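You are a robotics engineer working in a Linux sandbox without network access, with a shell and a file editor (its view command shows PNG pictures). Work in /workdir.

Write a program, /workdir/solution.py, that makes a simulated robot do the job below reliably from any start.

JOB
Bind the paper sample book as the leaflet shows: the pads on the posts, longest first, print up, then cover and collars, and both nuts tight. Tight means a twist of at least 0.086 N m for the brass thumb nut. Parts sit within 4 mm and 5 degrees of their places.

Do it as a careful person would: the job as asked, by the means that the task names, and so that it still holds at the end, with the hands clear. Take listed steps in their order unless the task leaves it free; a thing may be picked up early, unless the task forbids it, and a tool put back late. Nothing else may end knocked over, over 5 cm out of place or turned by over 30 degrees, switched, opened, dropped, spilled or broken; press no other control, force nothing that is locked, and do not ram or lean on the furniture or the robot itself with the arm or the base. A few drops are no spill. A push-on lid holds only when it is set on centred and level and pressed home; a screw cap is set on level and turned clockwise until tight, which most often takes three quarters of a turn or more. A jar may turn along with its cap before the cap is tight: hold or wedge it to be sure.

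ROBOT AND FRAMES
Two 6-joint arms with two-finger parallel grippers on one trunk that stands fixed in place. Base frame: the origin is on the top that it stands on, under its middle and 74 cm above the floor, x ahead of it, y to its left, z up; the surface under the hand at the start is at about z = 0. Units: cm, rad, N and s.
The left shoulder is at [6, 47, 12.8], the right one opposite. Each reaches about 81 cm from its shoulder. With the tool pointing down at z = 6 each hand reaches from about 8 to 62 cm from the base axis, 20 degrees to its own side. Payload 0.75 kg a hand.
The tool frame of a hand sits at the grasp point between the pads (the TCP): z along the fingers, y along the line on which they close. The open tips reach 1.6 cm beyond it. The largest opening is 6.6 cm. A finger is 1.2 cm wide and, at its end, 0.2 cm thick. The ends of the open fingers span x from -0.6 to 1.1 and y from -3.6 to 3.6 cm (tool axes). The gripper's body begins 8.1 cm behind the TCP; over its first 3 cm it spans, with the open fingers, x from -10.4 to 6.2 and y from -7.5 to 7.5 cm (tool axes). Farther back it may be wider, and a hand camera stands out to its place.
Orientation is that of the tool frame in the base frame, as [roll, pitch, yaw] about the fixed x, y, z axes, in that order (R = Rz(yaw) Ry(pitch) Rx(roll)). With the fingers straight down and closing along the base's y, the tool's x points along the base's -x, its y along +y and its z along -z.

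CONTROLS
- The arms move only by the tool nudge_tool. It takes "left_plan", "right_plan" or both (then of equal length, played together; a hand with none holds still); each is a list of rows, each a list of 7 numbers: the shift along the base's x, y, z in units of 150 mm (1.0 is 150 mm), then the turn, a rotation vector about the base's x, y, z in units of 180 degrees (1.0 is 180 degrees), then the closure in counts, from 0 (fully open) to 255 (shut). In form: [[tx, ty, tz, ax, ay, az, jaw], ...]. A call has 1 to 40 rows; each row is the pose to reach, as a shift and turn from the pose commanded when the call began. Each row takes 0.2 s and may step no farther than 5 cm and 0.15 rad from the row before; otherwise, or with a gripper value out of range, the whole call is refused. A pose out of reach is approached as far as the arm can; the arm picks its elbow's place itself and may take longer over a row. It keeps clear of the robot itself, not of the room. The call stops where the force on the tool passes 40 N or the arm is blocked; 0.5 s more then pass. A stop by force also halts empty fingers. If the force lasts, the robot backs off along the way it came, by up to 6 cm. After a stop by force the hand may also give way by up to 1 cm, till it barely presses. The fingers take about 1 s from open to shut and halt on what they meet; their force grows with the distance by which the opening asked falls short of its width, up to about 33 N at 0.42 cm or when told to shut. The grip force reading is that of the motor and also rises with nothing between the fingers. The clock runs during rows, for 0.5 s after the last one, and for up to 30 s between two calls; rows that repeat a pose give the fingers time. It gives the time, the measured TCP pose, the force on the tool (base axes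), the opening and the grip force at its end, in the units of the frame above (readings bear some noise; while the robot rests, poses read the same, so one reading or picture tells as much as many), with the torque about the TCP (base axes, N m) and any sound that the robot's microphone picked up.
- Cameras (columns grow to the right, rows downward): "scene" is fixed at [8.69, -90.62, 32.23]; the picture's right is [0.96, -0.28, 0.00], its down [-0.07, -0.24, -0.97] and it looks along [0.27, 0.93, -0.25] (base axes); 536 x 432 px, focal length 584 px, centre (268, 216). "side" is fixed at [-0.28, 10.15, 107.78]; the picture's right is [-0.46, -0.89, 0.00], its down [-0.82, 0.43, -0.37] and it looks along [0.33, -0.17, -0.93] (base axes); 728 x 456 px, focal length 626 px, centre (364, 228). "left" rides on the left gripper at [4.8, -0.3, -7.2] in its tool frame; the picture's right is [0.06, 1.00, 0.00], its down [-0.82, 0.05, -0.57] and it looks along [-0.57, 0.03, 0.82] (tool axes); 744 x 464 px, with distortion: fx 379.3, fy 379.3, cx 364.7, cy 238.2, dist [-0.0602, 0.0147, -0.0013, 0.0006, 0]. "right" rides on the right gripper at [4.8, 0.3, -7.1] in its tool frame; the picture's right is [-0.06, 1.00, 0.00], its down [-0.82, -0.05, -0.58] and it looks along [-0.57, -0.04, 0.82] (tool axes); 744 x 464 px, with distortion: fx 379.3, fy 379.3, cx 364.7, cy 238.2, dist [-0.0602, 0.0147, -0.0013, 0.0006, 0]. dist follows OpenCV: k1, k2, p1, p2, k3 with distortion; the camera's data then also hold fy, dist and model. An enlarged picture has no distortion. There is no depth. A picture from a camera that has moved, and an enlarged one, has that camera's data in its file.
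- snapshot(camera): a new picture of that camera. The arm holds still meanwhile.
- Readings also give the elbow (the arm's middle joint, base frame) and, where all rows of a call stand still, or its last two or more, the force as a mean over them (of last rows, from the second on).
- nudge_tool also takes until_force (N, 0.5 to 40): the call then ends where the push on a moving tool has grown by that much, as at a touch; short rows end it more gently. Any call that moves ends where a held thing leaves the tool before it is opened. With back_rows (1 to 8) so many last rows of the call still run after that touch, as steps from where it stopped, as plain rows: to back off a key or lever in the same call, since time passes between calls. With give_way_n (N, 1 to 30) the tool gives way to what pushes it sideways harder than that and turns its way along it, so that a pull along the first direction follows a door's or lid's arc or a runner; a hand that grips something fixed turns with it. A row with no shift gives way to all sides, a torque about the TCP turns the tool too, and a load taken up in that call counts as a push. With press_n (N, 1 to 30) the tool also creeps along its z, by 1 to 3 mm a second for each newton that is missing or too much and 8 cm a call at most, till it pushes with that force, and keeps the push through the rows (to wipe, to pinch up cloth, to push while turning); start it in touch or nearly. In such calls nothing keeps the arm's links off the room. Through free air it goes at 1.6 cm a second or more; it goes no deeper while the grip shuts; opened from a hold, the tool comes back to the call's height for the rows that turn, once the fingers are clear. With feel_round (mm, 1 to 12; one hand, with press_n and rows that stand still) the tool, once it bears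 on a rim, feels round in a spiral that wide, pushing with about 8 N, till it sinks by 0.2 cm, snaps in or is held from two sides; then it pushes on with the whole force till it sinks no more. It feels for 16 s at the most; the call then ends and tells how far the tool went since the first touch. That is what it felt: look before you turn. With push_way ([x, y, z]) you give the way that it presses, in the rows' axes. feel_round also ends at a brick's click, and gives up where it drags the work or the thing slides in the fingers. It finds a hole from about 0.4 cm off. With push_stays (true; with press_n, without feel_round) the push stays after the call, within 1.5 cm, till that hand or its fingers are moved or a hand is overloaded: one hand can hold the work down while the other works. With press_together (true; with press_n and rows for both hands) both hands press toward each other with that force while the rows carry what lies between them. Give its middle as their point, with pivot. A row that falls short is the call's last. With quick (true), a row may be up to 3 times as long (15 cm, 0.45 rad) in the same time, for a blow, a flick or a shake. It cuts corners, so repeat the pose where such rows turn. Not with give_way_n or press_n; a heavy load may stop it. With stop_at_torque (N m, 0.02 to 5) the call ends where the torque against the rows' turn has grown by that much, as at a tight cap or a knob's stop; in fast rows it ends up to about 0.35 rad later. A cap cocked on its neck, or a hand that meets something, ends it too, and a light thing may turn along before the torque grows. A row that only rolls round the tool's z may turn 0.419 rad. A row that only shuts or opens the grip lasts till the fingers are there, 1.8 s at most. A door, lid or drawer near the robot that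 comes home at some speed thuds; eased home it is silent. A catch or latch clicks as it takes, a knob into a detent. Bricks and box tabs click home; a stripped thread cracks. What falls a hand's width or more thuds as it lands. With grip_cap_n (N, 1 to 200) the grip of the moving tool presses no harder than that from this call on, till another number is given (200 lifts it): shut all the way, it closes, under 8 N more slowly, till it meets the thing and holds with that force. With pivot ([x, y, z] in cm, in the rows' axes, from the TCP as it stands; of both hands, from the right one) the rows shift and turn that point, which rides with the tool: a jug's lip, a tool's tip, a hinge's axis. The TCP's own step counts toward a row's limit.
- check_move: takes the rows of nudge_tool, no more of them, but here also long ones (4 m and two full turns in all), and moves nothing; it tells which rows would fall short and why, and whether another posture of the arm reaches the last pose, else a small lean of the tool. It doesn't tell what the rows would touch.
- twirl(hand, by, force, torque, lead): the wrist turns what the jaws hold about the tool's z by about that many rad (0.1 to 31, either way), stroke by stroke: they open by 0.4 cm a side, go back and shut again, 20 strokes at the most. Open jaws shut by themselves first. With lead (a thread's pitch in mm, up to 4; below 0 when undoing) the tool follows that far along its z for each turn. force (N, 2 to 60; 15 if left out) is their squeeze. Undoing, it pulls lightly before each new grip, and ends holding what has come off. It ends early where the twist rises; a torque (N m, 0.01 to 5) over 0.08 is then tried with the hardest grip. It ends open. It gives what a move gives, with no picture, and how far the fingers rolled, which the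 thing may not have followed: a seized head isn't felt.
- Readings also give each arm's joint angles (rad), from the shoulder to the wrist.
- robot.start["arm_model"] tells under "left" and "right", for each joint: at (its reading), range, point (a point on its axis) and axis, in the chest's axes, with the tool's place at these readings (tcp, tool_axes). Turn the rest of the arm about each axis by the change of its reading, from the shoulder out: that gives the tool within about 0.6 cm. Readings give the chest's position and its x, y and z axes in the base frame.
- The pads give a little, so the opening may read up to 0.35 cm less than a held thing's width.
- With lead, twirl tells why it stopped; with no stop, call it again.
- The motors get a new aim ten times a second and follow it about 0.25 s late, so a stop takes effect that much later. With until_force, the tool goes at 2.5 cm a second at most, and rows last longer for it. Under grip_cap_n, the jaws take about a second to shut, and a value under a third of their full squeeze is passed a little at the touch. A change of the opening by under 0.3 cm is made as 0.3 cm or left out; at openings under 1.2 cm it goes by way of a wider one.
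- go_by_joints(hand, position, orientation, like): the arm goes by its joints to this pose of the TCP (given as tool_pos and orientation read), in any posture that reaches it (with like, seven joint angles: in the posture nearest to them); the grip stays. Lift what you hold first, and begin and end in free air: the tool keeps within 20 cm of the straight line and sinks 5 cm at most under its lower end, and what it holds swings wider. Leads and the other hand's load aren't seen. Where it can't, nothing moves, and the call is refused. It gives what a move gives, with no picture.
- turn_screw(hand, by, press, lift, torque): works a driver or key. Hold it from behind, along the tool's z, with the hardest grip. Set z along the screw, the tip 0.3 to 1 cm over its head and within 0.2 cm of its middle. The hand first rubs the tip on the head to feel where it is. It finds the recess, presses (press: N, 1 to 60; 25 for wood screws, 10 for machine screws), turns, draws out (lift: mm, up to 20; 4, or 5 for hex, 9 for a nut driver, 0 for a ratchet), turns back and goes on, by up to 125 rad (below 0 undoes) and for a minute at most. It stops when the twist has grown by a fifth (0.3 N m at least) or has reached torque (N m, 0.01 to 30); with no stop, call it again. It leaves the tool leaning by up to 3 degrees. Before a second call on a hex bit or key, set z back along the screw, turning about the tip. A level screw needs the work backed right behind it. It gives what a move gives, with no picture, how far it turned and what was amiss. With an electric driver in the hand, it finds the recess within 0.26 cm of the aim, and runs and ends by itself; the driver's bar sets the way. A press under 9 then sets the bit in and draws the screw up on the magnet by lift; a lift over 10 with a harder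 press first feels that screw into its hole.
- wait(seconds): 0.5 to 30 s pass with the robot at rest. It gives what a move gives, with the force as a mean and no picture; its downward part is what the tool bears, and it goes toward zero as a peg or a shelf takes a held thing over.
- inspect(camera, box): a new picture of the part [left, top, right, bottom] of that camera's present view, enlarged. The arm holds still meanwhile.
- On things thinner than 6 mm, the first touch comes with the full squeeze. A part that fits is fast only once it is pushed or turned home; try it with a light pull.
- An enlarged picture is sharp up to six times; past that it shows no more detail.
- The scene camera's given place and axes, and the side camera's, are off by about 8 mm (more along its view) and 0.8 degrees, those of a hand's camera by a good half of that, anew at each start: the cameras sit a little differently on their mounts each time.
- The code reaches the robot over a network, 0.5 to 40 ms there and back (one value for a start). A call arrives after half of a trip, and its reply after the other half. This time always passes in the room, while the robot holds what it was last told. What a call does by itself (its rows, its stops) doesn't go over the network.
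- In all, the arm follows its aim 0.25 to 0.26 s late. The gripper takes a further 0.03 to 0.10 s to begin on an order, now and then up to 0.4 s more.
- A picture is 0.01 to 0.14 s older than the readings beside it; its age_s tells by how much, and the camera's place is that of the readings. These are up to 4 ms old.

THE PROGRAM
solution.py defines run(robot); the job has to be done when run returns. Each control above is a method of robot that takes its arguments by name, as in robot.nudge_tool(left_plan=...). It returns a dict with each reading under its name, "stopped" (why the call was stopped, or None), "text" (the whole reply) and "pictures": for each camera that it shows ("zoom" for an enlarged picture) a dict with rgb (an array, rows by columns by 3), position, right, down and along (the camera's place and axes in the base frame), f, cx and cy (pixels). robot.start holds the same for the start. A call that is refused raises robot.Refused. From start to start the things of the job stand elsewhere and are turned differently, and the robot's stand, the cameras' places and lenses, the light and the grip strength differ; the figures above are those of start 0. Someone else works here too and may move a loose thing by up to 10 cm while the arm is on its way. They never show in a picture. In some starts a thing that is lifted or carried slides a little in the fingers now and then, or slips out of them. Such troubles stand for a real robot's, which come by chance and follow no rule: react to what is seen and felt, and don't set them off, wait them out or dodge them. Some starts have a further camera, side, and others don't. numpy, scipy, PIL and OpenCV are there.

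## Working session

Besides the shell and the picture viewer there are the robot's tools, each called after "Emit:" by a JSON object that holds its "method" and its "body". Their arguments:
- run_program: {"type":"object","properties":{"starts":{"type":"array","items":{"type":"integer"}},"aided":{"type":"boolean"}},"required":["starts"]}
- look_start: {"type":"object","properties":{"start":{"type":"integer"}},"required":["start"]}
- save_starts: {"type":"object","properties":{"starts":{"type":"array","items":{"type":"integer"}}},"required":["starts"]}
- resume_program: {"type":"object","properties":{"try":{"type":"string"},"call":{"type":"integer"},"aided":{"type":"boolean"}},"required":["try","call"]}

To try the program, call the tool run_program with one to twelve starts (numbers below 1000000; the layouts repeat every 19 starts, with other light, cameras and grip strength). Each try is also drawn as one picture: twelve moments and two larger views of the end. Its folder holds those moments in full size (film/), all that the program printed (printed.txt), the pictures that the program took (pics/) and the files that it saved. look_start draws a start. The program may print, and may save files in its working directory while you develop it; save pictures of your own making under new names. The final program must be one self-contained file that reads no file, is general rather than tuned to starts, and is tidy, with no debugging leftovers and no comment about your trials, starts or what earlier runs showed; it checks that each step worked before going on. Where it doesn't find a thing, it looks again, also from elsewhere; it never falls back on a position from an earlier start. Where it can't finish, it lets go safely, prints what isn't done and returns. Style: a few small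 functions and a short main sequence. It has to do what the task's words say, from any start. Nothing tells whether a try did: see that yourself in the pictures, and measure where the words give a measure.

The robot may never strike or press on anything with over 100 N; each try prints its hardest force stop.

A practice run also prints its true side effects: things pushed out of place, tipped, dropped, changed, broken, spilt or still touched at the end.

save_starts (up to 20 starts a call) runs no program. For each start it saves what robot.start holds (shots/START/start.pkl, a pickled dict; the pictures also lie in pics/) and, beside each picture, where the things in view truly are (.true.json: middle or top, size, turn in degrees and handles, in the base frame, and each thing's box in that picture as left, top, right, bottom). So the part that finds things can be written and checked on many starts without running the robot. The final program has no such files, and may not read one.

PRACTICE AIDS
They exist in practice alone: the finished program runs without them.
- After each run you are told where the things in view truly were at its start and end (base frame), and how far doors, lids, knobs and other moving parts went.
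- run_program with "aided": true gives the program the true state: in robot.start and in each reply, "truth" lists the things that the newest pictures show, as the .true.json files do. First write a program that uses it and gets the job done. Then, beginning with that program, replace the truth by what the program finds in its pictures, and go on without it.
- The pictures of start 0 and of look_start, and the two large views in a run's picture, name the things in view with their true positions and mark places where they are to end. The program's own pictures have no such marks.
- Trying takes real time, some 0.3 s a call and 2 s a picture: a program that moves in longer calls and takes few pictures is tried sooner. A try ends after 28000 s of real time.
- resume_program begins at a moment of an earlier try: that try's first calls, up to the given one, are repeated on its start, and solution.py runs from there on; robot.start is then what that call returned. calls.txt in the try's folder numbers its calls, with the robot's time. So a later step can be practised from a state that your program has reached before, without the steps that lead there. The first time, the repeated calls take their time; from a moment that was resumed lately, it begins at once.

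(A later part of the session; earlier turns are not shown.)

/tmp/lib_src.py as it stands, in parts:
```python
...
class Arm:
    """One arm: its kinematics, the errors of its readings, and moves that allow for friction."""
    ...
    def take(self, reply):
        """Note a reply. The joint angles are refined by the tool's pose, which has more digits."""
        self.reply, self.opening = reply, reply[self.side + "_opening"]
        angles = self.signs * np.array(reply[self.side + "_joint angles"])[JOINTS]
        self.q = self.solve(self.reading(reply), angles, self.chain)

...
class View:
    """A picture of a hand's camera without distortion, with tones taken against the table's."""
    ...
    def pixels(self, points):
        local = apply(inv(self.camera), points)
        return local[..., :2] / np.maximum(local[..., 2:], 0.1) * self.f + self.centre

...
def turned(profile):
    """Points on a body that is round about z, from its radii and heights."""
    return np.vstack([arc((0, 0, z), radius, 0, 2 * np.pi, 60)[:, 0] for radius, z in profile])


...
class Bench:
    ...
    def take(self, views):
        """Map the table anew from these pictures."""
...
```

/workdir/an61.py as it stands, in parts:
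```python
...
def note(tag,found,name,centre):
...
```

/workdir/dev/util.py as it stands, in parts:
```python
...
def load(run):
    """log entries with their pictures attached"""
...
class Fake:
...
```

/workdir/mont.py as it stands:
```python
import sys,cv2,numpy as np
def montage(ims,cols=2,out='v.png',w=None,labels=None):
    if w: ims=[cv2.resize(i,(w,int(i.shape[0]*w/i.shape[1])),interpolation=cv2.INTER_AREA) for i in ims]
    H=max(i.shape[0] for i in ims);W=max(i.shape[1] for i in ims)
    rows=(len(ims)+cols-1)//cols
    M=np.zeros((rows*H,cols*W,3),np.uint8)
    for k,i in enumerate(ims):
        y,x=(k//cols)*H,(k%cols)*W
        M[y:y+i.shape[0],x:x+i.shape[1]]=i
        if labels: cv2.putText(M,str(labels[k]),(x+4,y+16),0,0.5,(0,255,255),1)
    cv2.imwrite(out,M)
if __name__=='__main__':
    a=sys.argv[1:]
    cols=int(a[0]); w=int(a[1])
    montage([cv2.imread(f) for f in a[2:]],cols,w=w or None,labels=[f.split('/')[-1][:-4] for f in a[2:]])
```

Emit:
{"method": "run_program", "body": {"starts": [169,152,153,156,158,162,166,165], "aided": true}}

```text
start 169: the program ran to its end; ended at 1545 s after 830 calls; force stops 1, the hardest at 40 N; side effects: wj pad blue is still touched; picture: runs/042_start169/film.png
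truly, at the start (base frame, cm): black sample pad middle [30.8, -51.5, 1.7], turned -93.0 degrees; purple sample pad middle [23.1, 32.0, 1.7], turned -93.0 degrees; blue sample pad middle [22.1, 14.8, 1.7], turned -93.0 degrees; teal sample pad middle [31.6, -34.3, 1.7], turned -93.0 degrees; green sample pad middle [22.6, 23.4, 1.7], turned -93.0 degrees; yellow sample pad middle [32.0, -25.7, 1.7], turned -93.0 degrees; orange sample pad middle [31.2, -42.9, 1.7], turned -93.0 degrees; red sample pad middle [21.6, 6.2, 1.7], turned -93.0 degrees; pink sample pad middle [37.5, 21.3, 1.7], turned -71.0 degrees; leather cover middle [40.2, 13.1, 1.7], turned -71.0 degrees; steel collar middle [26.7, -1.7, 0.3], turned -157.0 degrees; steel collar middle [51.0, -9.1, 0.3], turned -11.0 degrees; brass thumb nut middle [52.2, 1.2, 0.6], turned -108.0 degrees; brass thumb nut middle [17.5, -20.2, 0.6], turned -106.0 degrees; ribbed rest middle [31.4, -38.6, 0.7], turned -93.0 degrees; peg board middle [47.0, -32.0, 0.7], turned -90.0 degrees
truly, at the end (base frame, cm): black sample pad middle [31.7, -10.1, 1.3], turned -89.0 degrees; purple sample pad middle [32.4, -10.0, 1.9], turned -90.0 degrees; blue sample pad middle [9.5, -6.3, 2.9], turned -121.0 degrees; teal sample pad middle [31.6, -34.3, 1.7], turned -93.0 degrees; green sample pad middle [22.6, 23.4, 1.7], turned -93.0 degrees; yellow sample pad middle [32.0, -25.7, 1.7], turned -93.0 degrees; orange sample pad middle [31.2, -42.9, 1.7], turned -93.0 degrees; red sample pad middle [21.6, 6.2, 1.7], turned -93.0 degrees; pink sample pad middle [37.5, 21.3, 1.7], turned -71.0 degrees; leather cover middle [40.2, 13.1, 1.7], turned -71.0 degrees; steel collar middle [26.7, -1.7, 0.3], turned -157.0 degrees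; steel collar middle [51.0, -9.1, 0.3], turned -11.0 degrees; brass thumb nut middle [52.2, 1.2, 0.6], turned -108.0 degrees; brass thumb nut middle [17.5, -20.2, 0.6], turned -106.0 degrees; back board middle [31.3, -10.0, 4.4], turned -90.0 degrees; ribbed rest middle [22.3, 19.1, 0.7], turned -93.0 degrees
[62] black pad: PUT tail at [10.2 -9.6] -49
[103] black pad: stopped in row 4 (right hand): the force on the tool passed its 
[420] purple pad: the arm fell short
[542] blue pad: PUT tail at [14.4  2.6] 4
stuck

start 152: the program ran to its end; ended at 1491 s after 764 calls; force stops 0; side effects: wj pad black is still touched; picture: runs/042_start152/film.png
truly, at the start (base frame, cm): black sample pad middle [32.1, -36.9, 1.7], turned -86.0 degrees; purple sample pad middle [35.9, 43.1, 1.7], turned -106.0 degrees; blue sample pad middle [31.2, 26.6, 1.7], turned -106.0 degrees; teal sample pad middle [30.9, -19.7, 1.7], turned -86.0 degrees; green sample pad middle [33.5, 34.9, 1.7], turned -106.0 degrees; yellow sample pad middle [30.3, -11.2, 1.7], turned -86.0 degrees; orange sample pad middle [31.5, -28.3, 1.7], turned -86.0 degrees; red sample pad middle [28.8, 18.3, 1.7], turned -106.0 degrees; pink sample pad middle [46.6, 23.0, 1.7], turned -90.0 degrees; leather cover middle [46.7, 14.4, 1.7], turned -90.0 degrees; steel collar middle [46.6, -6.0, 0.3], turned -32.0 degrees; brass thumb nut middle [50.4, -6.5, 0.6], turned -52.0 degrees; brass thumb nut middle [41.0, -45.2, 0.6], turned -133.0 degrees; back board middle [31.3, 0.0, 4.4], turned -90.0 degrees; ribbed rest middle [46.6, 18.7, 0.7], turned -90.0 degrees; ribbed rest middle [31.2, -24.0, 0.7], turned -86.0 degrees
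truly, at the end (base frame, cm): black sample pad middle [11.9, 7.6, 2.7], turned 121.0 degrees; purple sample pad middle [35.9, 43.1, 1.7], turned -106.0 degrees; blue sample pad middle [31.2, 26.6, 1.7], turned -106.0 degrees; teal sample pad middle [30.9, -19.7, 1.7], turned -86.0 degrees; green sample pad middle [33.5, 34.9, 1.7], turned -106.0 degrees; yellow sample pad middle [30.3, -11.2, 1.7], turned -86.0 degrees; orange sample pad middle [31.5, -28.3, 1.7], turned -86.0 degrees; red sample pad middle [28.8, 18.3, 1.7], turned -106.0 degrees; pink sample pad middle [46.6, 23.0, 1.7], turned -90.0 degrees; leather cover middle [46.7, 14.4, 1.7], turned -90.0 degrees; steel collar middle [46.6, -6.0, 0.3], turned -32.0 degrees; steel collar middle [15.8, -6.3, 0.3], turned -169.0 degrees; brass thumb nut middle [50.4, -6.5, 0.6], turned -52.0 degrees; brass thumb nut middle [41.0, -45.2, 0.6], turned -133.0 degrees; back board middle [31.3, 0.0, 4.4], turned -90.0 degrees; ribbed rest middle [31.2, -24.0, 0.7], turned -86.0 degrees
[59] black pad: PUT holes at [-1.3 -1.5] 195
[96] black pad: it is nowhere to be seen
[177] black pad: it is nowhere to be seen
[572] black pad: it is not where it was seen
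[610] black pad: it is not where it was seen
stuck

start 153: the program ran to its end; ended at 333 s after 175 calls; force stops 0; side effects: wj pad black is still touched; picture: runs/042_start153/film.png
truly, at the start (base frame, cm): black sample pad middle [20.6, -28.1, 1.7], turned -97.0 degrees; purple sample pad middle [32.0, 50.0, 1.7], turned -90.0 degrees; blue sample pad middle [32.1, 32.8, 1.7], turned -90.0 degrees; teal sample pad middle [22.6, -11.1, 1.7], turned -97.0 degrees; green sample pad middle [32.0, 41.4, 1.7], turned -90.0 degrees; yellow sample pad middle [23.6, -2.5, 1.7], turned -97.0 degrees; orange sample pad middle [21.6, -19.6, 1.7], turned -97.0 degrees; red sample pad middle [32.2, 24.2, 1.7], turned -90.0 degrees; pink sample pad middle [48.6, 34.9, 1.7], turned -88.0 degrees; leather cover middle [48.9, 26.3, 1.7], turned -88.0 degrees; steel collar middle [33.7, 17.2, 0.3], turned -4.0 degrees; steel collar middle [34.2, -6.7, 0.3], turned -125.0 degrees; brass thumb nut middle [49.0, 13.4, 0.6], turned 18.0 degrees; brass thumb nut middle [43.5, -26.0, 0.6], turned 104.0 degrees; back board middle [31.3, 10.0, 4.4], turned -90.0 degrees; ribbed rest middle [22.1, -15.3, 0.7], turned -97.0 degrees
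truly, at the end (base frame, cm): black sample pad middle [2.5, 19.9, 15.7], turned -36.0 degrees; purple sample pad middle [32.0, 50.0, 1.7], turned -90.0 degrees; blue sample pad middle [32.1, 32.8, 1.7], turned -90.0 degrees; teal sample pad middle [22.6, -11.1, 1.7], turned -97.0 degrees; green sample pad middle [32.0, 41.4, 1.7], turned -90.0 degrees; yellow sample pad middle [23.6, -2.5, 1.7], turned -97.0 degrees; orange sample pad middle [21.6, -19.6, 1.7], turned -97.0 degrees; red sample pad middle [32.2, 24.2, 1.7], turned -90.0 degrees; pink sample pad middle [48.6, 34.9, 1.7], turned -88.0 degrees; leather cover middle [48.9, 26.3, 1.7], turned -88.0 degrees; steel collar middle [33.7, 17.2, 0.3], turned -4.0 degrees; steel collar middle [34.2, -6.7, 0.3], turned -125.0 degrees; brass thumb nut middle [49.0, 13.4, 0.6], turned 18.0 degrees; brass thumb nut middle [43.5, -26.0, 0.6], turned 104.0 degrees; ribbed rest middle [22.1, -15.3, 0.7], turned -97.0 degrees; back board middle [31.3, 10.0, 4.4], turned -90.0 degrees
[58] black pad: PUT holes at [-1.1  4.9] 152
[110] black pad: stopped in row 22 (left hand): the arm was blocked; the commande
[113] black pad: stopped in row 14 (left hand): the held thing left the tool; the
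[165] black pad: the arm fell short
[167] black pad: the arm fell short
stuck

start 156: the program ran to its end; ended at 918 s after 483 calls; force stops 0; side effects: none; picture: runs/042_start156/film.png
truly, at the start (base frame, cm): black sample pad middle [30.4, -48.9, 1.7], turned -93.0 degrees; purple sample pad middle [24.5, 30.8, 1.7], turned -81.0 degrees; blue sample pad middle [27.3, 13.8, 1.7], turned -81.0 degrees; teal sample pad middle [31.3, -31.7, 1.7], turned -93.0 degrees; green sample pad middle [25.9, 22.3, 1.7], turned -81.0 degrees; yellow sample pad middle [31.7, -23.1, 1.7], turned -93.0 degrees; orange sample pad middle [30.8, -40.3, 1.7], turned -93.0 degrees; red sample pad middle [28.7, 5.4, 1.7], turned -81.0 degrees; pink sample pad middle [47.5, 22.4, 1.7], turned -126.0 degrees; leather cover middle [42.4, 15.5, 1.7], turned -126.0 degrees; steel collar middle [50.5, -53.9, 0.3], turned -6.0 degrees; steel collar middle [43.7, -1.2, 0.3], turned -132.0 degrees; brass thumb nut middle [21.2, -22.5, 0.6], turned 53.0 degrees; brass thumb nut middle [40.5, -38.4, 0.6], turned -167.0 degrees; ribbed rest middle [31.1, -36.0, 0.7], turned -93.0 degrees; peg board middle [47.0, -32.0, 0.7], turned -90.0 degrees
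truly, at the end (base frame, cm): black sample pad middle [8.5, 12.4, 0.3], turned -36.0 degrees; purple sample pad middle [24.5, 30.8, 1.7], turned -81.0 degrees; blue sample pad middle [27.3, 13.8, 1.7], turned -81.0 degrees; teal sample pad middle [31.3, -31.7, 1.7], turned -93.0 degrees; green sample pad middle [25.9, 22.3, 1.7], turned -81.0 degrees; yellow sample pad middle [31.7, -23.1, 1.7], turned -93.0 degrees; orange sample pad middle [30.8, -40.3, 1.7], turned -93.0 degrees; red sample pad middle [28.7, 5.4, 1.7], turned -81.0 degrees; pink sample pad middle [47.5, 22.4, 1.7], turned -126.0 degrees; leather cover middle [42.4, 15.5, 1.7], turned -126.0 degrees; steel collar middle [50.5, -53.9, 0.3], turned -6.0 degrees; steel collar middle [43.7, -1.2, 0.3], turned -132.0 degrees; brass thumb nut middle [21.2, -22.5, 0.6], turned 53.0 degrees; brass thumb nut middle [40.5, -38.4, 0.6], turned -167.0 degrees; ribbed rest middle [26.6, 18.1, 0.7], turned -81.0 degrees; back board middle [31.3, -10.0, 4.4], turned -90.0 degrees
[59] black pad: PUT tail at [15.  -0.3] -4
[286] black pad: it is not where it was seen
[325] black pad: it is not where it was seen
stuck

start 158: the program ran to its end; ended at 690 s after 373 calls; force stops 0; side effects: none; picture: runs/042_start158/film.png
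truly, at the start (base frame, cm): black sample pad middle [29.2, -27.1, 1.7], turned -65.0 degrees; purple sample pad middle [28.5, 50.5, 1.7], turned -97.0 degrees; blue sample pad middle [26.5, 33.4, 1.7], turned -97.0 degrees; teal sample pad middle [21.9, -11.5, 1.7], turned -65.0 degrees; green sample pad middle [27.5, 41.9, 1.7], turned -97.0 degrees; yellow sample pad middle [18.3, -3.7, 1.7], turned -65.0 degrees; orange sample pad middle [25.5, -19.3, 1.7], turned -65.0 degrees; red sample pad middle [25.4, 24.9, 1.7], turned -97.0 degrees; pink sample pad middle [44.9, 27.9, 1.7], turned -57.0 degrees; leather cover middle [49.6, 20.7, 1.7], turned -57.0 degrees; steel collar middle [38.6, -10.6, 0.3], turned 171.0 degrees; steel collar middle [38.6, -0.1, 0.3], turned 6.0 degrees; brass thumb nut middle [48.7, 7.9, 0.6], turned -162.0 degrees; brass thumb nut middle [49.1, -10.1, 1.4], turned -40.0 degrees; back board middle [31.3, 10.0, 4.4], turned -90.0 degrees; ribbed rest middle [23.7, -15.4, 0.7], turned -65.0 degrees
truly, at the end (base frame, cm): black sample pad middle [3.4, 7.6, 2.8], turned -167.0 degrees; purple sample pad middle [28.5, 50.5, 1.7], turned -97.0 degrees; blue sample pad middle [26.5, 33.4, 1.7], turned -97.0 degrees; teal sample pad middle [21.9, -11.5, 1.7], turned -65.0 degrees; green sample pad middle [27.5, 41.9, 1.7], turned -97.0 degrees; yellow sample pad middle [18.3, -3.7, 1.7], turned -65.0 degrees; orange sample pad middle [25.5, -19.3, 1.7], turned -65.0 degrees; red sample pad middle [25.4, 24.9, 1.7], turned -97.0 degrees; pink sample pad middle [44.9, 27.9, 1.7], turned -57.0 degrees; leather cover middle [49.6, 20.7, 1.7], turned -57.0 degrees; steel collar middle [38.6, -10.6, 0.3], turned 171.0 degrees; steel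 collar middle [38.6, -0.1, 0.3], turned 6.0 degrees; brass thumb nut middle [48.7, 7.9, 0.6], turned -162.0 degrees; brass thumb nut middle [49.1, -10.1, 1.4], turned -40.0 degrees; ribbed rest middle [27.0, 37.7, 0.7], turned -97.0 degrees; ribbed rest middle [23.7, -15.4, 0.7], turned -65.0 degrees
[60] black pad: PUT holes at [-1.3 -2.8] 214
[97] black pad: it is nowhere to be seen
[131] black pad: it is nowhere to be seen
[168] black pad: it is not where it was seen
stuck

start 162: the program ran to its end; ended at 1525 s after 819 calls; force stops 1, the hardest at 48 N; side effects: wj pad blue is still touched; picture: runs/042_start162/film.png
truly, at the start (base frame, cm): black sample pad middle [29.7, -47.5, 1.7], turned -92.0 degrees; purple sample pad middle [25.6, 38.4, 1.7], turned -85.0 degrees; blue sample pad middle [27.1, 21.3, 1.7], turned -85.0 degrees; teal sample pad middle [30.3, -30.3, 1.7], turned -92.0 degrees; green sample pad middle [26.3, 29.8, 1.7], turned -85.0 degrees; yellow sample pad middle [30.6, -21.7, 1.7], turned -92.0 degrees; orange sample pad middle [30.0, -38.9, 1.7], turned -92.0 degrees; red sample pad middle [27.8, 12.7, 1.7], turned -85.0 degrees; pink sample pad middle [47.5, 23.7, 1.7], turned -106.0 degrees; leather cover middle [45.2, 15.4, 1.7], turned -106.0 degrees; steel collar middle [48.2, -1.9, 0.3], turned 160.0 degrees; steel collar middle [38.5, 8.2, 0.3], turned -104.0 degrees; brass thumb nut middle [50.4, -10.3, 0.6], turned -175.0 degrees; brass thumb nut middle [23.7, -12.4, 0.6], turned -66.0 degrees; ribbed rest middle [26.7, 25.5, 0.7], turned -85.0 degrees; reply card pack middle [67.0, 40.0, 4.5], turned -83.0 degrees
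truly, at the end (base frame, cm): black sample pad middle [31.7, -5.1, 1.3], turned -90.0 degrees; purple sample pad middle [32.4, -5.1, 1.9], turned -90.0 degrees; blue sample pad middle [9.9, -3.5, 4.4], turned -112.0 degrees; teal sample pad middle [30.3, -30.3, 1.7], turned -92.0 degrees; green sample pad middle [26.3, 29.8, 1.7], turned -85.0 degrees; yellow sample pad middle [30.6, -21.7, 1.7], turned -92.0 degrees; orange sample pad middle [30.0, -38.9, 1.7], turned -92.0 degrees; red sample pad middle [27.8, 12.7, 1.7], turned -85.0 degrees; pink sample pad middle [47.5, 23.7, 1.7], turned -106.0 degrees; leather cover middle [45.2, 15.4, 1.7], turned -106.0 degrees; steel collar middle [48.2, -1.9, 0.3], turned 160.0 degrees; steel collar middle [38.5, 8.2, 0.3], turned -104.0 degrees; brass thumb nut middle [50.4, -10.3, 0.6], turned -175.0 degrees; brass thumb nut middle [23.7, -12.4, 0.6], turned -66.0 degrees; back board middle [31.3, -5.0, 4.4], turned -90.0 degrees; ribbed rest middle [26.7, 25.5, 0.7], turned -85.0 degrees
[60] black pad: PUT holes at [-1.7  0.5] 177
[308] black pad: stopped in row 2 (right hand): the force on the tool passed its 
[404] purple pad: PUT tail at [15.2  1.1] 10
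[587] blue pad: PUT tail at [15.3  1.1] 4
stuck

start 166: the program ran to its end; ended at 1474 s after 803 calls; force stops 0; side effects: none; picture: runs/042_start166/film.png
truly, at the start (base frame, cm): black sample pad middle [27.5, -39.7, 1.7], turned -96.0 degrees; purple sample pad middle [23.9, 36.8, 1.7], turned -72.0 degrees; blue sample pad middle [29.1, 20.4, 1.7], turned -72.0 degrees; teal sample pad middle [29.4, -22.6, 1.7], turned -96.0 degrees; green sample pad middle [26.5, 28.6, 1.7], turned -72.0 degrees; yellow sample pad middle [30.3, -14.1, 1.7], turned -96.0 degrees; orange sample pad middle [28.4, -31.2, 1.7], turned -96.0 degrees; red sample pad middle [31.7, 12.2, 1.7], turned -72.0 degrees; pink sample pad middle [44.7, 20.7, 1.7], turned -95.0 degrees; leather cover middle [43.9, 12.1, 1.7], turned -95.0 degrees; steel collar middle [43.1, -8.8, 0.3], turned 44.0 degrees; steel collar middle [52.1, 6.3, 0.3], turned 34.0 degrees; brass thumb nut middle [27.3, -7.4, 0.6], turned -165.0 degrees; brass thumb nut middle [35.0, -6.6, 0.6], turned 114.0 degrees; back board middle [31.3, 0.0, 4.4], turned -90.0 degrees; ribbed rest middle [28.9, -26.9, 0.7], turned -96.0 degrees
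truly, at the end (base frame, cm): black sample pad middle [31.6, 0.0, 1.3], turned -90.0 degrees; purple sample pad middle [32.5, -0.1, 1.9], turned -90.0 degrees; blue sample pad middle [33.2, -0.1, 2.5], turned -90.0 degrees; teal sample pad middle [29.4, -22.6, 1.7], turned -96.0 degrees; green sample pad middle [26.5, 28.6, 1.7], turned -72.0 degrees; yellow sample pad middle [30.3, -14.1, 1.7], turned -96.0 degrees; orange sample pad middle [28.4, -31.2, 1.7], turned -96.0 degrees; red sample pad middle [31.7, 12.2, 1.7], turned -72.0 degrees; pink sample pad middle [44.7, 20.7, 1.7], turned -95.0 degrees; leather cover middle [43.9, 12.1, 1.7], turned -95.0 degrees; steel collar middle [43.1, -8.8, 0.3], turned 44.0 degrees; steel collar middle [52.1, 6.3, 0.3], turned 34.0 degrees; brass thumb nut middle [27.3, -7.4, 0.6], turned -165.0 degrees; brass thumb nut middle [35.0, -6.6, 0.6], turned 114.0 degrees; back board middle [31.3, 0.0, 4.4], turned -90.0 degrees; ribbed rest middle [44.3, 16.4, 0.7], turned -95.0 degrees
[43] black pad: the arm fell short
[131] purple pad: PUT tail at [ 11.1 -13.5] -53
[554] blue pad: PUT tail at [13.4  7.5] 30
stuck

start 165: the program ran to its end; ended at 1506 s after 810 calls; force stops 1, the hardest at 40 N; side effects: wj pad purple is still touched; picture: runs/042_start165/film.png
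truly, at the start (base frame, cm): black sample pad middle [17.9, -29.0, 1.7], turned -102.0 degrees; purple sample pad middle [25.0, 48.9, 1.7], turned -104.0 degrees; blue sample pad middle [20.9, 32.2, 1.7], turned -104.0 degrees; teal sample pad middle [21.4, -12.2, 1.7], turned -102.0 degrees; green sample pad middle [22.9, 40.5, 1.7], turned -104.0 degrees; yellow sample pad middle [23.2, -3.8, 1.7], turned -102.0 degrees; orange sample pad middle [19.7, -20.6, 1.7], turned -102.0 degrees; red sample pad middle [18.9, 23.8, 1.7], turned -104.0 degrees; pink sample pad middle [47.5, 38.8, 1.7], turned -110.0 degrees; leather cover middle [44.6, 30.7, 1.7], turned -110.0 degrees; steel collar middle [45.4, 20.6, 0.3], turned 37.0 degrees; steel collar middle [55.1, -24.0, 0.3], turned -133.0 degrees; brass thumb nut middle [36.8, -23.1, 0.6], turned -117.0 degrees; brass thumb nut middle [33.9, -17.4, 0.6], turned -140.0 degrees; back board middle [31.3, 10.0, 4.4], turned -90.0 degrees; peg board middle [47.0, -12.0, 0.7], turned -90.0 degrees
truly, at the end (base frame, cm): black sample pad middle [31.6, 10.1, 1.3], turned -90.0 degrees; purple sample pad middle [9.0, 7.9, 2.9], turned -49.0 degrees; blue sample pad middle [20.9, 32.2, 1.7], turned -104.0 degrees; teal sample pad middle [21.4, -12.2, 1.7], turned -102.0 degrees; green sample pad middle [23.0, 40.5, 1.7], turned -104.0 degrees; yellow sample pad middle [23.2, -3.8, 1.7], turned -102.0 degrees; orange sample pad middle [19.7, -20.6, 1.7], turned -102.0 degrees; red sample pad middle [18.9, 23.8, 1.7], turned -104.0 degrees; pink sample pad middle [47.5, 38.8, 1.7], turned -110.0 degrees; leather cover middle [44.6, 30.7, 1.7], turned -110.0 degrees; steel collar middle [45.4, 20.6, 0.3], turned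 37.0 degrees; steel collar middle [55.1, -24.0, 0.3], turned -133.0 degrees; brass thumb nut middle [36.8, -23.1, 0.6], turned -117.0 degrees; brass thumb nut middle [33.9, -17.4, 0.6], turned -140.0 degrees; back board middle [31.3, 10.0, 4.4], turned -90.0 degrees; ribbed rest middle [21.9, 36.4, 0.7], turned -104.0 degrees
[59] black pad: PUT tail at [15.2  5.3] 33
[195] purple pad: stopped in row 5 (left hand): the force on the tool passed its 
stuck
```

```bash
cd /workdir; cat an59.out; for s in 169 156; do echo == $s; grep -E "PRINT|SEARCH|PLAN|DRAG|wipe|press|grip" runs/042_start$s/trace.txt | cut -c1-170 | head -70; done
```

```text
bad 0 of 171

real	6m25.574s
user	5m20.796s
sys	0m5.864s
== 169
[46]   press [-0.4 -0.6  0.4] [-0.1 -0.   0.1] [1.6, -1.4, 3.2]
[47]   grip 255 5.49 [ 37.41 -52.1    2.92]
[60]   press [-0.   4.3  4.8] [ 1.1 -0.   0.3] [6.6, 5.0, 23.2]
[62] PRINT black pad: PUT tail at [10.2 -9.6] -49
[98] SEARCH black pad (array([ 13.1, -11.6,   0.6]), np.float64(-52.0), np.float64(18.0))
[98] PLAN black pad right from [ 13.2 -11.7   0.9] -52.0 tilt 12.0 to [ 40.4 -10.2   1.6] -0.0 True
[100]   grip 255 0.0 [ 9.99 -5.89  8.17]
[103] DRAG stopped in row 4 (right hand): the force on the tool passed its limit at 40 N (the readings are from after the stop); the commanded pose is now the measured on
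[103] PRINT black pad: stopped in row 4 (right hand): the force on the tool passed its limit at 40 N (the readings are from after the stop); the commanded pose is now the
[141] SEARCH black pad (array([ 13.6, -12.2,   2. ]), np.float64(-50.0), np.float64(34.0))
[141] PLAN black pad right from [ 13.8 -12.2   2.2] -50.0 tilt 12.0 to [ 40.4 -10.2   1.6] -0.0 True
[143]   grip 255 0.0 [11.6  -6.56 10.55]
[148]   press [1.4 0.4 2.2] [ 0.3 -0.2 -0.4] [6.4, -2.4, 17.8]
[150]   wipe [ 0. -4.  0.] None [  8.95 -10.63   5.96] [-1.2, -0.9, 0.4]
[152] DRAG None
[188] SEARCH black pad (array([ 12.1, -14.2,   1.1]), np.float64(-57.0), np.float64(31.0))
[188] PLAN black pad right from [ 12.2 -14.4   1.3] -57.0 tilt 24.0 to [ 40.4 -10.2   1.6] -0.0 True
[190]   grip 255 0.0 [  9.63 -10.19  10.56]
[194]   press [1.1 0.4 3.3] [ 0.3 -0.1  0.1] [0.7, -10.8, 11.6]
[196]   wipe [-2.8 -2.8  0. ] None [  6.   -10.99   6.81] [0.9, -1.8, 1.0]
[198] DRAG None
[234] SEARCH black pad (array([ 10. , -16. ,   1.1]), np.float64(-65.0), np.float64(31.0))
[234] PLAN black pad right from [ 10.  -16.1   1.3] -65.0 tilt 24.0 to [ 40.4 -10.2   1.6] -0.0 True
[236]   grip 255 0.0 [  7.81 -11.69  10.66]
[240]   press [1.7 0.9 3.6] [ 0.6 -0.1  0. ] [3.4, -14.0, 16.6]
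[242]   wipe [3.9 1.  0. ] None [10.56 -8.71  6.16] [0.3, -1.0, 0.6]
[244] DRAG None
[280] SEARCH black pad (array([ 12.2, -15.6,   0.7]), np.float64(-60.0), np.float64(31.0))
[280] PLAN black pad right from [ 12.2 -15.7   0.9] -60.0 tilt 24.0 to [ 40.4 -10.2   1.6] -0.0 True
[282]   grip 255 0.0 [  9.9  -11.13  10.23]
[285]   press [0.7 0.5 1.4] [ 0.2 -0.1 -0. ] [0.9, -8.6, 3.5]
[287]   wipe [3.5 2.  0. ] None [11.78 -6.76  5.81] [-0.6, -1.8, 0.1]
[289] DRAG None
[325] SEARCH black pad (array([ 14.9, -15.4,   0.9]), np.float64(-53.0), np.float64(15.0))
[325] PLAN black pad right from [ 14.9 -15.5   1.1] -53.0 tilt 12.0 to [ 40.4 -10.2   1.6] -0.0 True
[327]   grip 255 0.0 [10.54 -9.92  8.53]
[331]   press [ 0.1 -0.1  3.5] [ 0.4 -0.2  0. ] [2.7, -9.4, 21.2]
[333]   wipe [-2.  -3.5  0. ] None [  7.87 -12.74   3.44] [0.5, -0.1, -0.4]
[335] DRAG None
[371] SEARCH black pad (array([ 12.8, -17.4,   0.6]), np.float64(-77.0), np.float64(0.0))
[371] PLAN black pad right from [ 12.8 -17.4   0.6] -77.0 tilt 12.0 to [ 40.4 -10.2   1.6] -0.0 True
[380]   press [-1.4 -0.3  1.4] [-0.   0.1  0.3] [-2.5, -5.9, 24.8]
[381]   grip 255 5.51 [ 11.96 -16.01   1.8 ]
[406]   press [-0.  -0.6  0. ] [ 0.1 -0.1  0.1] [2.3, 2.1, 2.0]
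[420]   press [-0.1  0.7 14.9] [ 0.3  0.1 -0.1] [0.3, 0.7, -0.8]
[420] PRINT purple pad: the arm fell short
[456] SEARCH purple pad (array([31.2, 31.4,  2.1]), np.float64(-4.0), np.float64(1.0))
[456] PLAN purple pad left from [31.2 31.4  2.1] -4.0 tilt 0.0 to [31.   1.   0.6] -180.0 False
[464]   press [-0.1 -0.1 -0.2] [0.1 0.4 0.1] [-0.3, -1.0, 3.8]
[465]   grip 255 5.49 [29.24 31.55  3.  ]
[473]   press [-0.5  1.2  0.5] [0.2 0.3 0. ] [-2.6, 6.1, 3.1]
[475] PLAN purple pad right from [31.   1.   0.6] -180.0 tilt 0.0 to [ 40.4 -10.2   2.2] -0.0 True
[488]   press [-0.5 -0.   1. ] [-0.   0.1  0.2] [-9.5, -14.6, 6.2]
[489]   grip 255 5.49 [32.71  1.36  1.65]
[514]   press [-0.6 -0.1 -0.7] [ 0.1  0.1 -0.3] [0.7, -0.1, 2.8]
[528]   press [ 0.2  0.3 -0.5] [0.2 0.2 0.1] [0.6, -0.4, 1.8]
[529]   grip 255 5.49 [27.44 14.45  2.94]
[540]   press [ 0.2 -1.4 16.2] [-0.8 -0.3  0.1] [-1.6, 10.0, 34.9]
[542] PRINT blue pad: PUT tail at [14.4  2.6] 4
[578] SEARCH blue pad (array([14.3,  2.5,  1.3]), np.float64(5.0), np.float64(37.0))
[578] PLAN blue pad right from [14.5  2.5  1.5] 5.0 tilt 24.0 to [ 40.4 -10.2   2.8] -0.0 True
[580]   grip 255 0.0 [12.05  2.4  10.18]
[586]   press [ 1.8 -0.5  1.6] [-0.3 -0.4 -0.2] [6.7, 1.0, 12.5]
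[588]   wipe [ 1.  -3.9  0. ] None [10.32 -1.32  6.69] [-0.2, 1.8, 1.2]
[590] DRAG None
[626] SEARCH blue pad (array([14.7,  0.1,  1.3]), np.float64(-1.0), np.float64(37.0))
[626] PLAN blue pad right from [14.8  0.1  1.5] -1.0 tilt 24.0 to [ 40.4 -10.2   2.8] -0.0 True
[628]   grip 255 0.0 [12.16  0.2   9.88]
[636]   press [ 2.3 -0.2  1.9] [-0.3 -0.6  0. ] [4.6, 6.5, 6.2]
[638]   wipe [ 1.  -3.9  0. ] None [ 9.95 -3.65  6.55] [-1.3, 6.5, 1.4]
== 156
[46]   press [-0.1 -0.6  0.4] [-0.   0.2 -0.2] [1.5, 0.1, 3.5]
[47]   grip 255 5.48 [ 37.36 -49.43   3.04]
[57]   press [ 1.   1.1 16.2] [ 0.5 -0.3  0. ] [-0.1, -3.9, 30.6]
[59] PRINT black pad: PUT tail at [15.  -0.3] -4
[95] SEARCH black pad (array([18.5, -0.4,  1.2]), np.float64(-5.0), np.float64(30.0))
[95] PLAN black pad right from [18.6 -0.4  1.4] -5.0 tilt 24.0 to [ 40.5 -10.    1.6] -0.0 True
[97]   grip 255 0.0 [13.6   0.28 10.46]
[103]   press [ 2.6 -0.5  2.2] [-0.2 -0.2  0.4] [8.1, -1.0, 15.7]
[105]   wipe [0. 7. 0.] None [10.9   7.91  6.14] [-1.7, 2.2, 1.6]
[107] DRAG None
[143] SEARCH black pad (array([16.9, 10.6,  1. ]), np.float64(30.0), np.float64(27.0))
[143] PLAN black pad right from [17.  10.6  1.3] 30.0 tilt 24.0 to [ 40.5 -10.    1.6] -0.0 True
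[145]   grip 255 0.0 [12.14  7.99 10.22]
[149]   press [ 1.  -0.2  2.3] [-0.2 -0.1 -0.5] [0.7, 11.5, 9.7]
[151]   wipe [-2.   3.5  0. ] None [ 8.56 10.38  5.07] [0.2, 1.3, -0.5]
[153] DRAG None
[189] SEARCH black pad (array([17.2, 12.9,  0.8]), np.float64(37.0), np.float64(15.0))
[189] PLAN black pad right from [17.2 12.9  1.1] 37.0 tilt 24.0 to [ 40.5 -10.    1.6] -0.0 True
[191]   grip 255 0.0 [11.3   8.6   8.48]
[195]   press [0.2 0.1 3.3] [-0.5  0.1 -0.4] [0.1, 10.8, 13.8]
[197]   wipe [-2.   3.5  0. ] None [ 8.94 10.84  4.52] [0.7, 0.8, 4.0]
[199] DRAG None
[235] SEARCH black pad (array([14.1, 17.1,  0.8]), np.float64(52.0), np.float64(14.0))
[235] PLAN black pad left from [14.2 17.2  1.1] 52.0 tilt 0.0 to [17.   5.   0.6] 60.0 False
[237]   grip 255 0.0 [ 9.81 11.23  8.38]
[241]   press [0.6 1.8 2.2] [0.1 0.1 0. ] [-2.2, 14.0, 15.3]
[243]   wipe [-1.   3.9  0. ] None [ 8.55 14.06  3.63] [-0.5, 2.6, -0.9]
[245] DRAG None
[281] SEARCH black pad (array([13.8, 19.5,  0.5]), np.float64(54.0), np.float64(1.0))
[281] PLAN black pad right from [13.8 19.5  0.5] 54.0 tilt 24.0 to [ 40.5 -10.    1.6] -0.0 True
[286] PRINT black pad: it is not where it was seen
[322] SEARCH black pad (array([13.7, 19.5,  0.4]), np.float64(54.0), np.float64(1.0))
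[322] PLAN black pad right from [13.7 19.5  0.4] 54.0 tilt 24.0 to [ 40.5 -10.    1.6] -0.0 True
[325] PRINT black pad: it is not where it was seen
[361] SEARCH black pad (array([13.8, 19.5,  0.4]), np.float64(54.0), np.float64(1.0))
[361] PLAN black pad right from [13.8 19.5  0.4] 54.0 tilt 24.0 to [ 40.5 -10.    1.6] -0.0 True
[364] PRINT black pad: it is not where it was seen
[400] SEARCH black pad (array([13.7, 19.5,  0.4]), np.float64(54.0), np.float64(1.0))
[400] PLAN black pad right from [13.7 19.5  0.4] 54.0 tilt 24.0 to [ 40.5 -10.    1.6] -0.0 True
[403] PRINT black pad: it is not where it was seen
[439] SEARCH black pad (array([13.7, 19.5,  0.4]), np.float64(54.0), np.float64(1.0))
[439] PLAN black pad right from [13.7 19.5  0.4] 54.0 tilt 24.0 to [ 40.5 -10.    1.6] -0.0 True
[444] PRINT black pad: it is not where it was seen
[480] SEARCH black pad (array([13.8, 19.5,  0.4]), np.float64(54.0), np.float64(1.0))
[480] PLAN black pad right from [13.8 19.5  0.4] 54.0 tilt 24.0 to [ 40.5 -10.    1.6] -0.0 True
[483] PRINT black pad: it is not where it was seen
```

View /workdir/runs/042_start169/film.png

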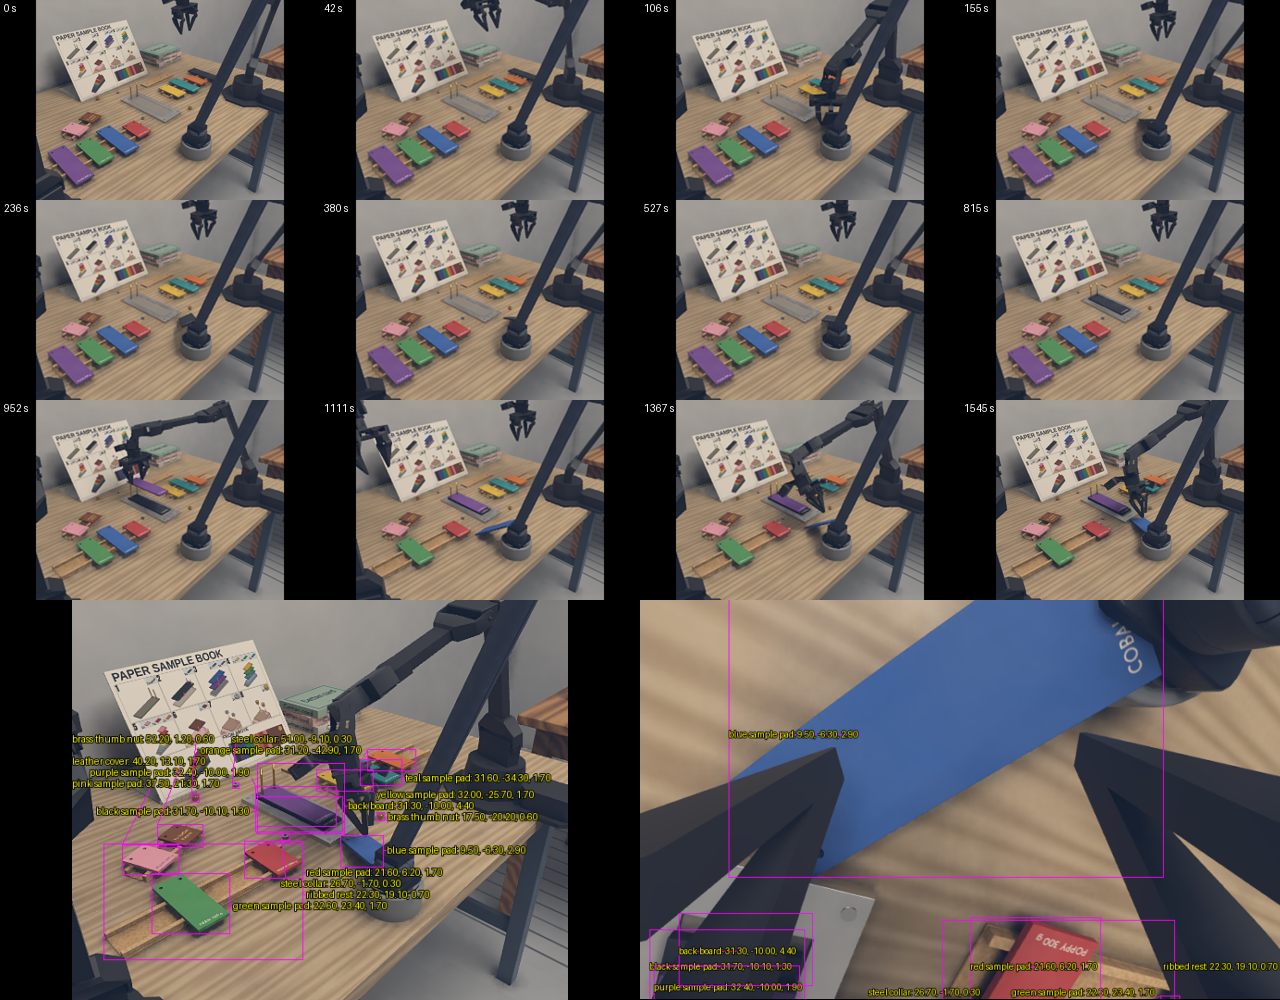

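```bash
cd /workdir && cat > an71.py <<'E'
from dev.util import *
S=lib();ims=[]
for run in ['runs/042_start169','runs/042_start156','runs/042_start152','runs/042_start165']:
    L,P=load(run);note=[e for e in L if e.get('tag')=='cal'][0]['args'];F=Fake(L,run)
    arms=[S.Arm(F,s) for s in ('left','right')]
    for a,(e,l) in zip(arms,note['cal']): a.errors,a.lens=e.copy(),l
    sv=[e for e in P if e['note'].get('what')=='survey']
    for e in (sv[7],sv[15]):
        a=arms[e['cam']=='right'];a.take(e['read']);v=S.View(a,pic(e));im=v.rgb[...,::-1].copy()
        c=cv2.findContours(v.hidden,cv2.RETR_LIST,cv2.CHAIN_APPROX_NONE)[0];cv2.drawContours(im,c,-1,(0,255,0),1)
        for r,z in ((4,0),(4,4)):
            for p in v.pixels(S.turned([(r,z)])): cv2.circle(im,tuple(np.int32(p)),1,(0,0,255),-1)
        ims.append(cv2.resize(im[100:,180:580],None,fx=1,fy=1))
cv2.imwrite('v.png',np.vstack([np.hstack(ims[:4]),np.hstack(ims[4:])]))
E
python an71.py
```

```text
(no output)
```

View /workdir/v.png

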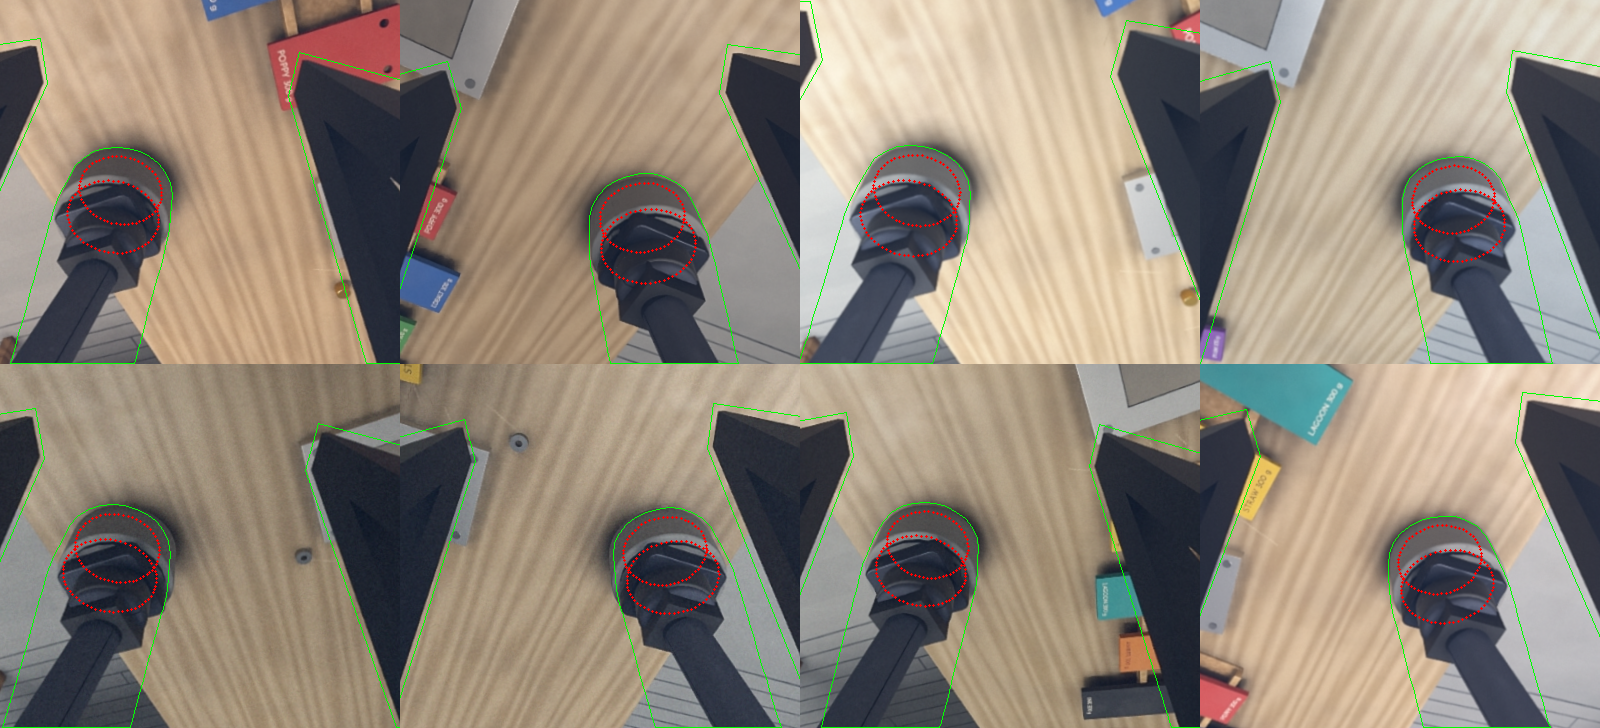

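```bash
cd /workdir && for s in 152 158 153; do echo == $s; grep -E "PRINT|SEARCH|PLAN|DRAG| fit " runs/042_start$s/trace.txt | cut -c1-150 | tail -22; done; ls runs/042_start156/d0{28,32}* runs/042_start158/d01[6-9]* runs/042_start152/d0[56]*; python mont.py 3 530 runs/042_start156/d0{28,32}* runs/042_start158/d01[6-9]* runs/042_start152/d0[56]*
```

```text
== 152
[572]   fit BAD 0.83 [-11.8  -7.5  -1. ] [0.  0.2 0.4] at [3.39 2.2  5.46]
[572] PRINT black pad: it is not where it was seen
[607] SEARCH black pad (array([4.6, 3. , 5.2]), np.float64(-149.0), np.float64(14.0))
[607] PLAN black pad left from [4.6 3.  5.5] -149.0 tilt 24.0 to [40.9 -0.   1.6] 0.0 True
[610]   fit BAD 1.00 [-11.   -8.2   0.4] [-0.1  0.8  0.9] at [3.55 2.21 5.54]
[610] PRINT black pad: it is not where it was seen
[645] SEARCH black pad (array([4.7, 3. , 5.3]), np.float64(-149.0), np.float64(14.0))
[645] PLAN black pad left from [4.8 3.1 5.6] -149.0 tilt 24.0 to [40.9 -0.   1.6] 0.0 True
[648]   fit BAD 1.00 [-11.8  -7.5  -1. ] [-0.   0.4  0.5] at [3.62 2.3  5.46]
[648] PRINT black pad: it is not where it was seen
[683] SEARCH black pad (array([4.8, 3.1, 5.2]), np.float64(-149.0), np.float64(14.0))
[683] PLAN black pad right from [4.9 3.1 5.5] -149.0 tilt 24.0 to [40.9 -0.   1.6] 0.0 True
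[687]   fit BAD 1.00 [-13.   -5.3  -0.7] [-0.  -0.2 -0.3] at [3.56 2.6  5.42]
[687] PRINT black pad: it is not where it was seen
[723] SEARCH black pad (array([4.9, 3.2, 5.1]), np.float64(-149.0), np.float64(14.0))
[723] PLAN black pad left from [4.9 3.2 5.4] -149.0 tilt 24.0 to [40.9 -0.   1.6] 0.0 True
[726]   fit BAD 1.00 [-11.8  -7.7  -1.4] [ 0.1 -0.2  0. ] at [3.75 2.43 5.27]
[726] PRINT black pad: it is not where it was seen
[761] SEARCH black pad (array([5. , 3.2, 5.2]), np.float64(-149.0), np.float64(14.0))
[761] PLAN black pad left from [5.1 3.2 5.5] -149.0 tilt 24.0 to [40.9 -0.   1.6] 0.0 True
[764]   fit BAD 1.00 [-12.3  -7.1  -2. ] [ 0.1 -0.3 -0.1] at [3.84 2.53 5.27]
[764] PRINT black pad: it is not where it was seen
== 158
[41]   fit ok 1.00 [ 0.2 -0.1 -0.2] [0.4 0.2 0.2] at [ 37.34 -23.34   1.98]
[60] PRINT black pad: PUT holes at [-1.3 -2.8] 214
[97] SEARCH black pad False
[97] PRINT black pad: it is nowhere to be seen
[131] SEARCH black pad False
[131] PRINT black pad: it is nowhere to be seen
[165] SEARCH black pad (array([ 19.2, -65.4,   4.6]), np.float64(-95.0), np.float64(22.0))
[165] PLAN black pad right from [ 19.2 -65.5   4.8] -95.0 tilt 0.0 to [  8.  -16.    0.6] 120.0 False
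[168]   fit BAD 0.26 [ -3.  -14.1  17.5] [-1.  -1.   2.6] at [ 18.93 -66.93   6.6 ]
[168] PRINT black pad: it is not where it was seen
[203] SEARCH black pad False
[203] PRINT black pad: it is nowhere to be seen
[237] SEARCH black pad False
[237] PRINT black pad: it is nowhere to be seen
[271] SEARCH black pad False
[271] PRINT black pad: it is nowhere to be seen
[305] SEARCH black pad False
[305] PRINT black pad: it is nowhere to be seen
[339] SEARCH black pad False
[339] PRINT black pad: it is nowhere to be seen
[373] SEARCH black pad False
[373] PRINT black pad: it is nowhere to be seen
== 153
[41]   fit ok 1.00 [ 0.6  0.4 -0.3] [ 0.6  0.2 -0.1] at [ 30.41 -28.78   1.97]
[58] PRINT black pad: PUT holes at [-1.1  4.9] 152
[94] SEARCH black pad (array([1.8, 9.1, 0.7]), np.float64(136.0), np.float64(1.0))
[94] PLAN black pad left from [1.8 9.1 0.7] 136.0 tilt 0.0 to [20.  28.   0.6] 45.0 False
[98]   fit ok 0.91 [-0.6  1.7 -0. ] [-1.1  0.2  0.1] at [1.78 9.23 0.68]
[110] PRINT black pad: stopped in row 22 (left hand): the arm was blocked; the commanded pose is now the measured one
[113] PRINT black pad: stopped in row 14 (left hand): the held thing left the tool; the commanded pose is now the measured one
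[150] SEARCH black pad (array([-10.9,   7.6,   0.8]), np.float64(-171.0), np.float64(1.0))
[150] PLAN black pad left from [-10.9   7.6   0.8] -171.0 tilt 24.0 to [40.9 10.5  1.6] 1.0 True
[154]   fit ok 0.93 [-1.9 -0.9 -1. ] [ 0.2 -1.7  0.2] at [-11.08   7.55   0.72]
[156]   fit ok 0.84 [-0.5 -0.5  0.8] [ 0.1  0.7 -0.1] at [-11.14   7.5    0.8 ]
[165] PRINT black pad: the arm fell short
[167] PRINT black pad: the arm fell short
[169] PRINT black pad: the arm fell short
[171] PRINT black pad: the arm fell short
[173] PRINT black pad: the arm fell short
[175] PRINT black pad: the arm fell short
runs/042_start152/d0572_blackpad_fit.jpg
runs/042_start152/d0610_blackpad_fit.jpg
runs/042_start152/d0648_blackpad_fit.jpg
runs/042_start152/d0687_blackpad_fit.jpg
runs/042_start156/d0284_blackpad_fit.jpg
runs/042_start156/d0286_blackpad_fit.jpg
runs/042_start156/d0325_blackpad_fit.jpg
runs/042_start158/d0168_blackpad_fit.jpg
```

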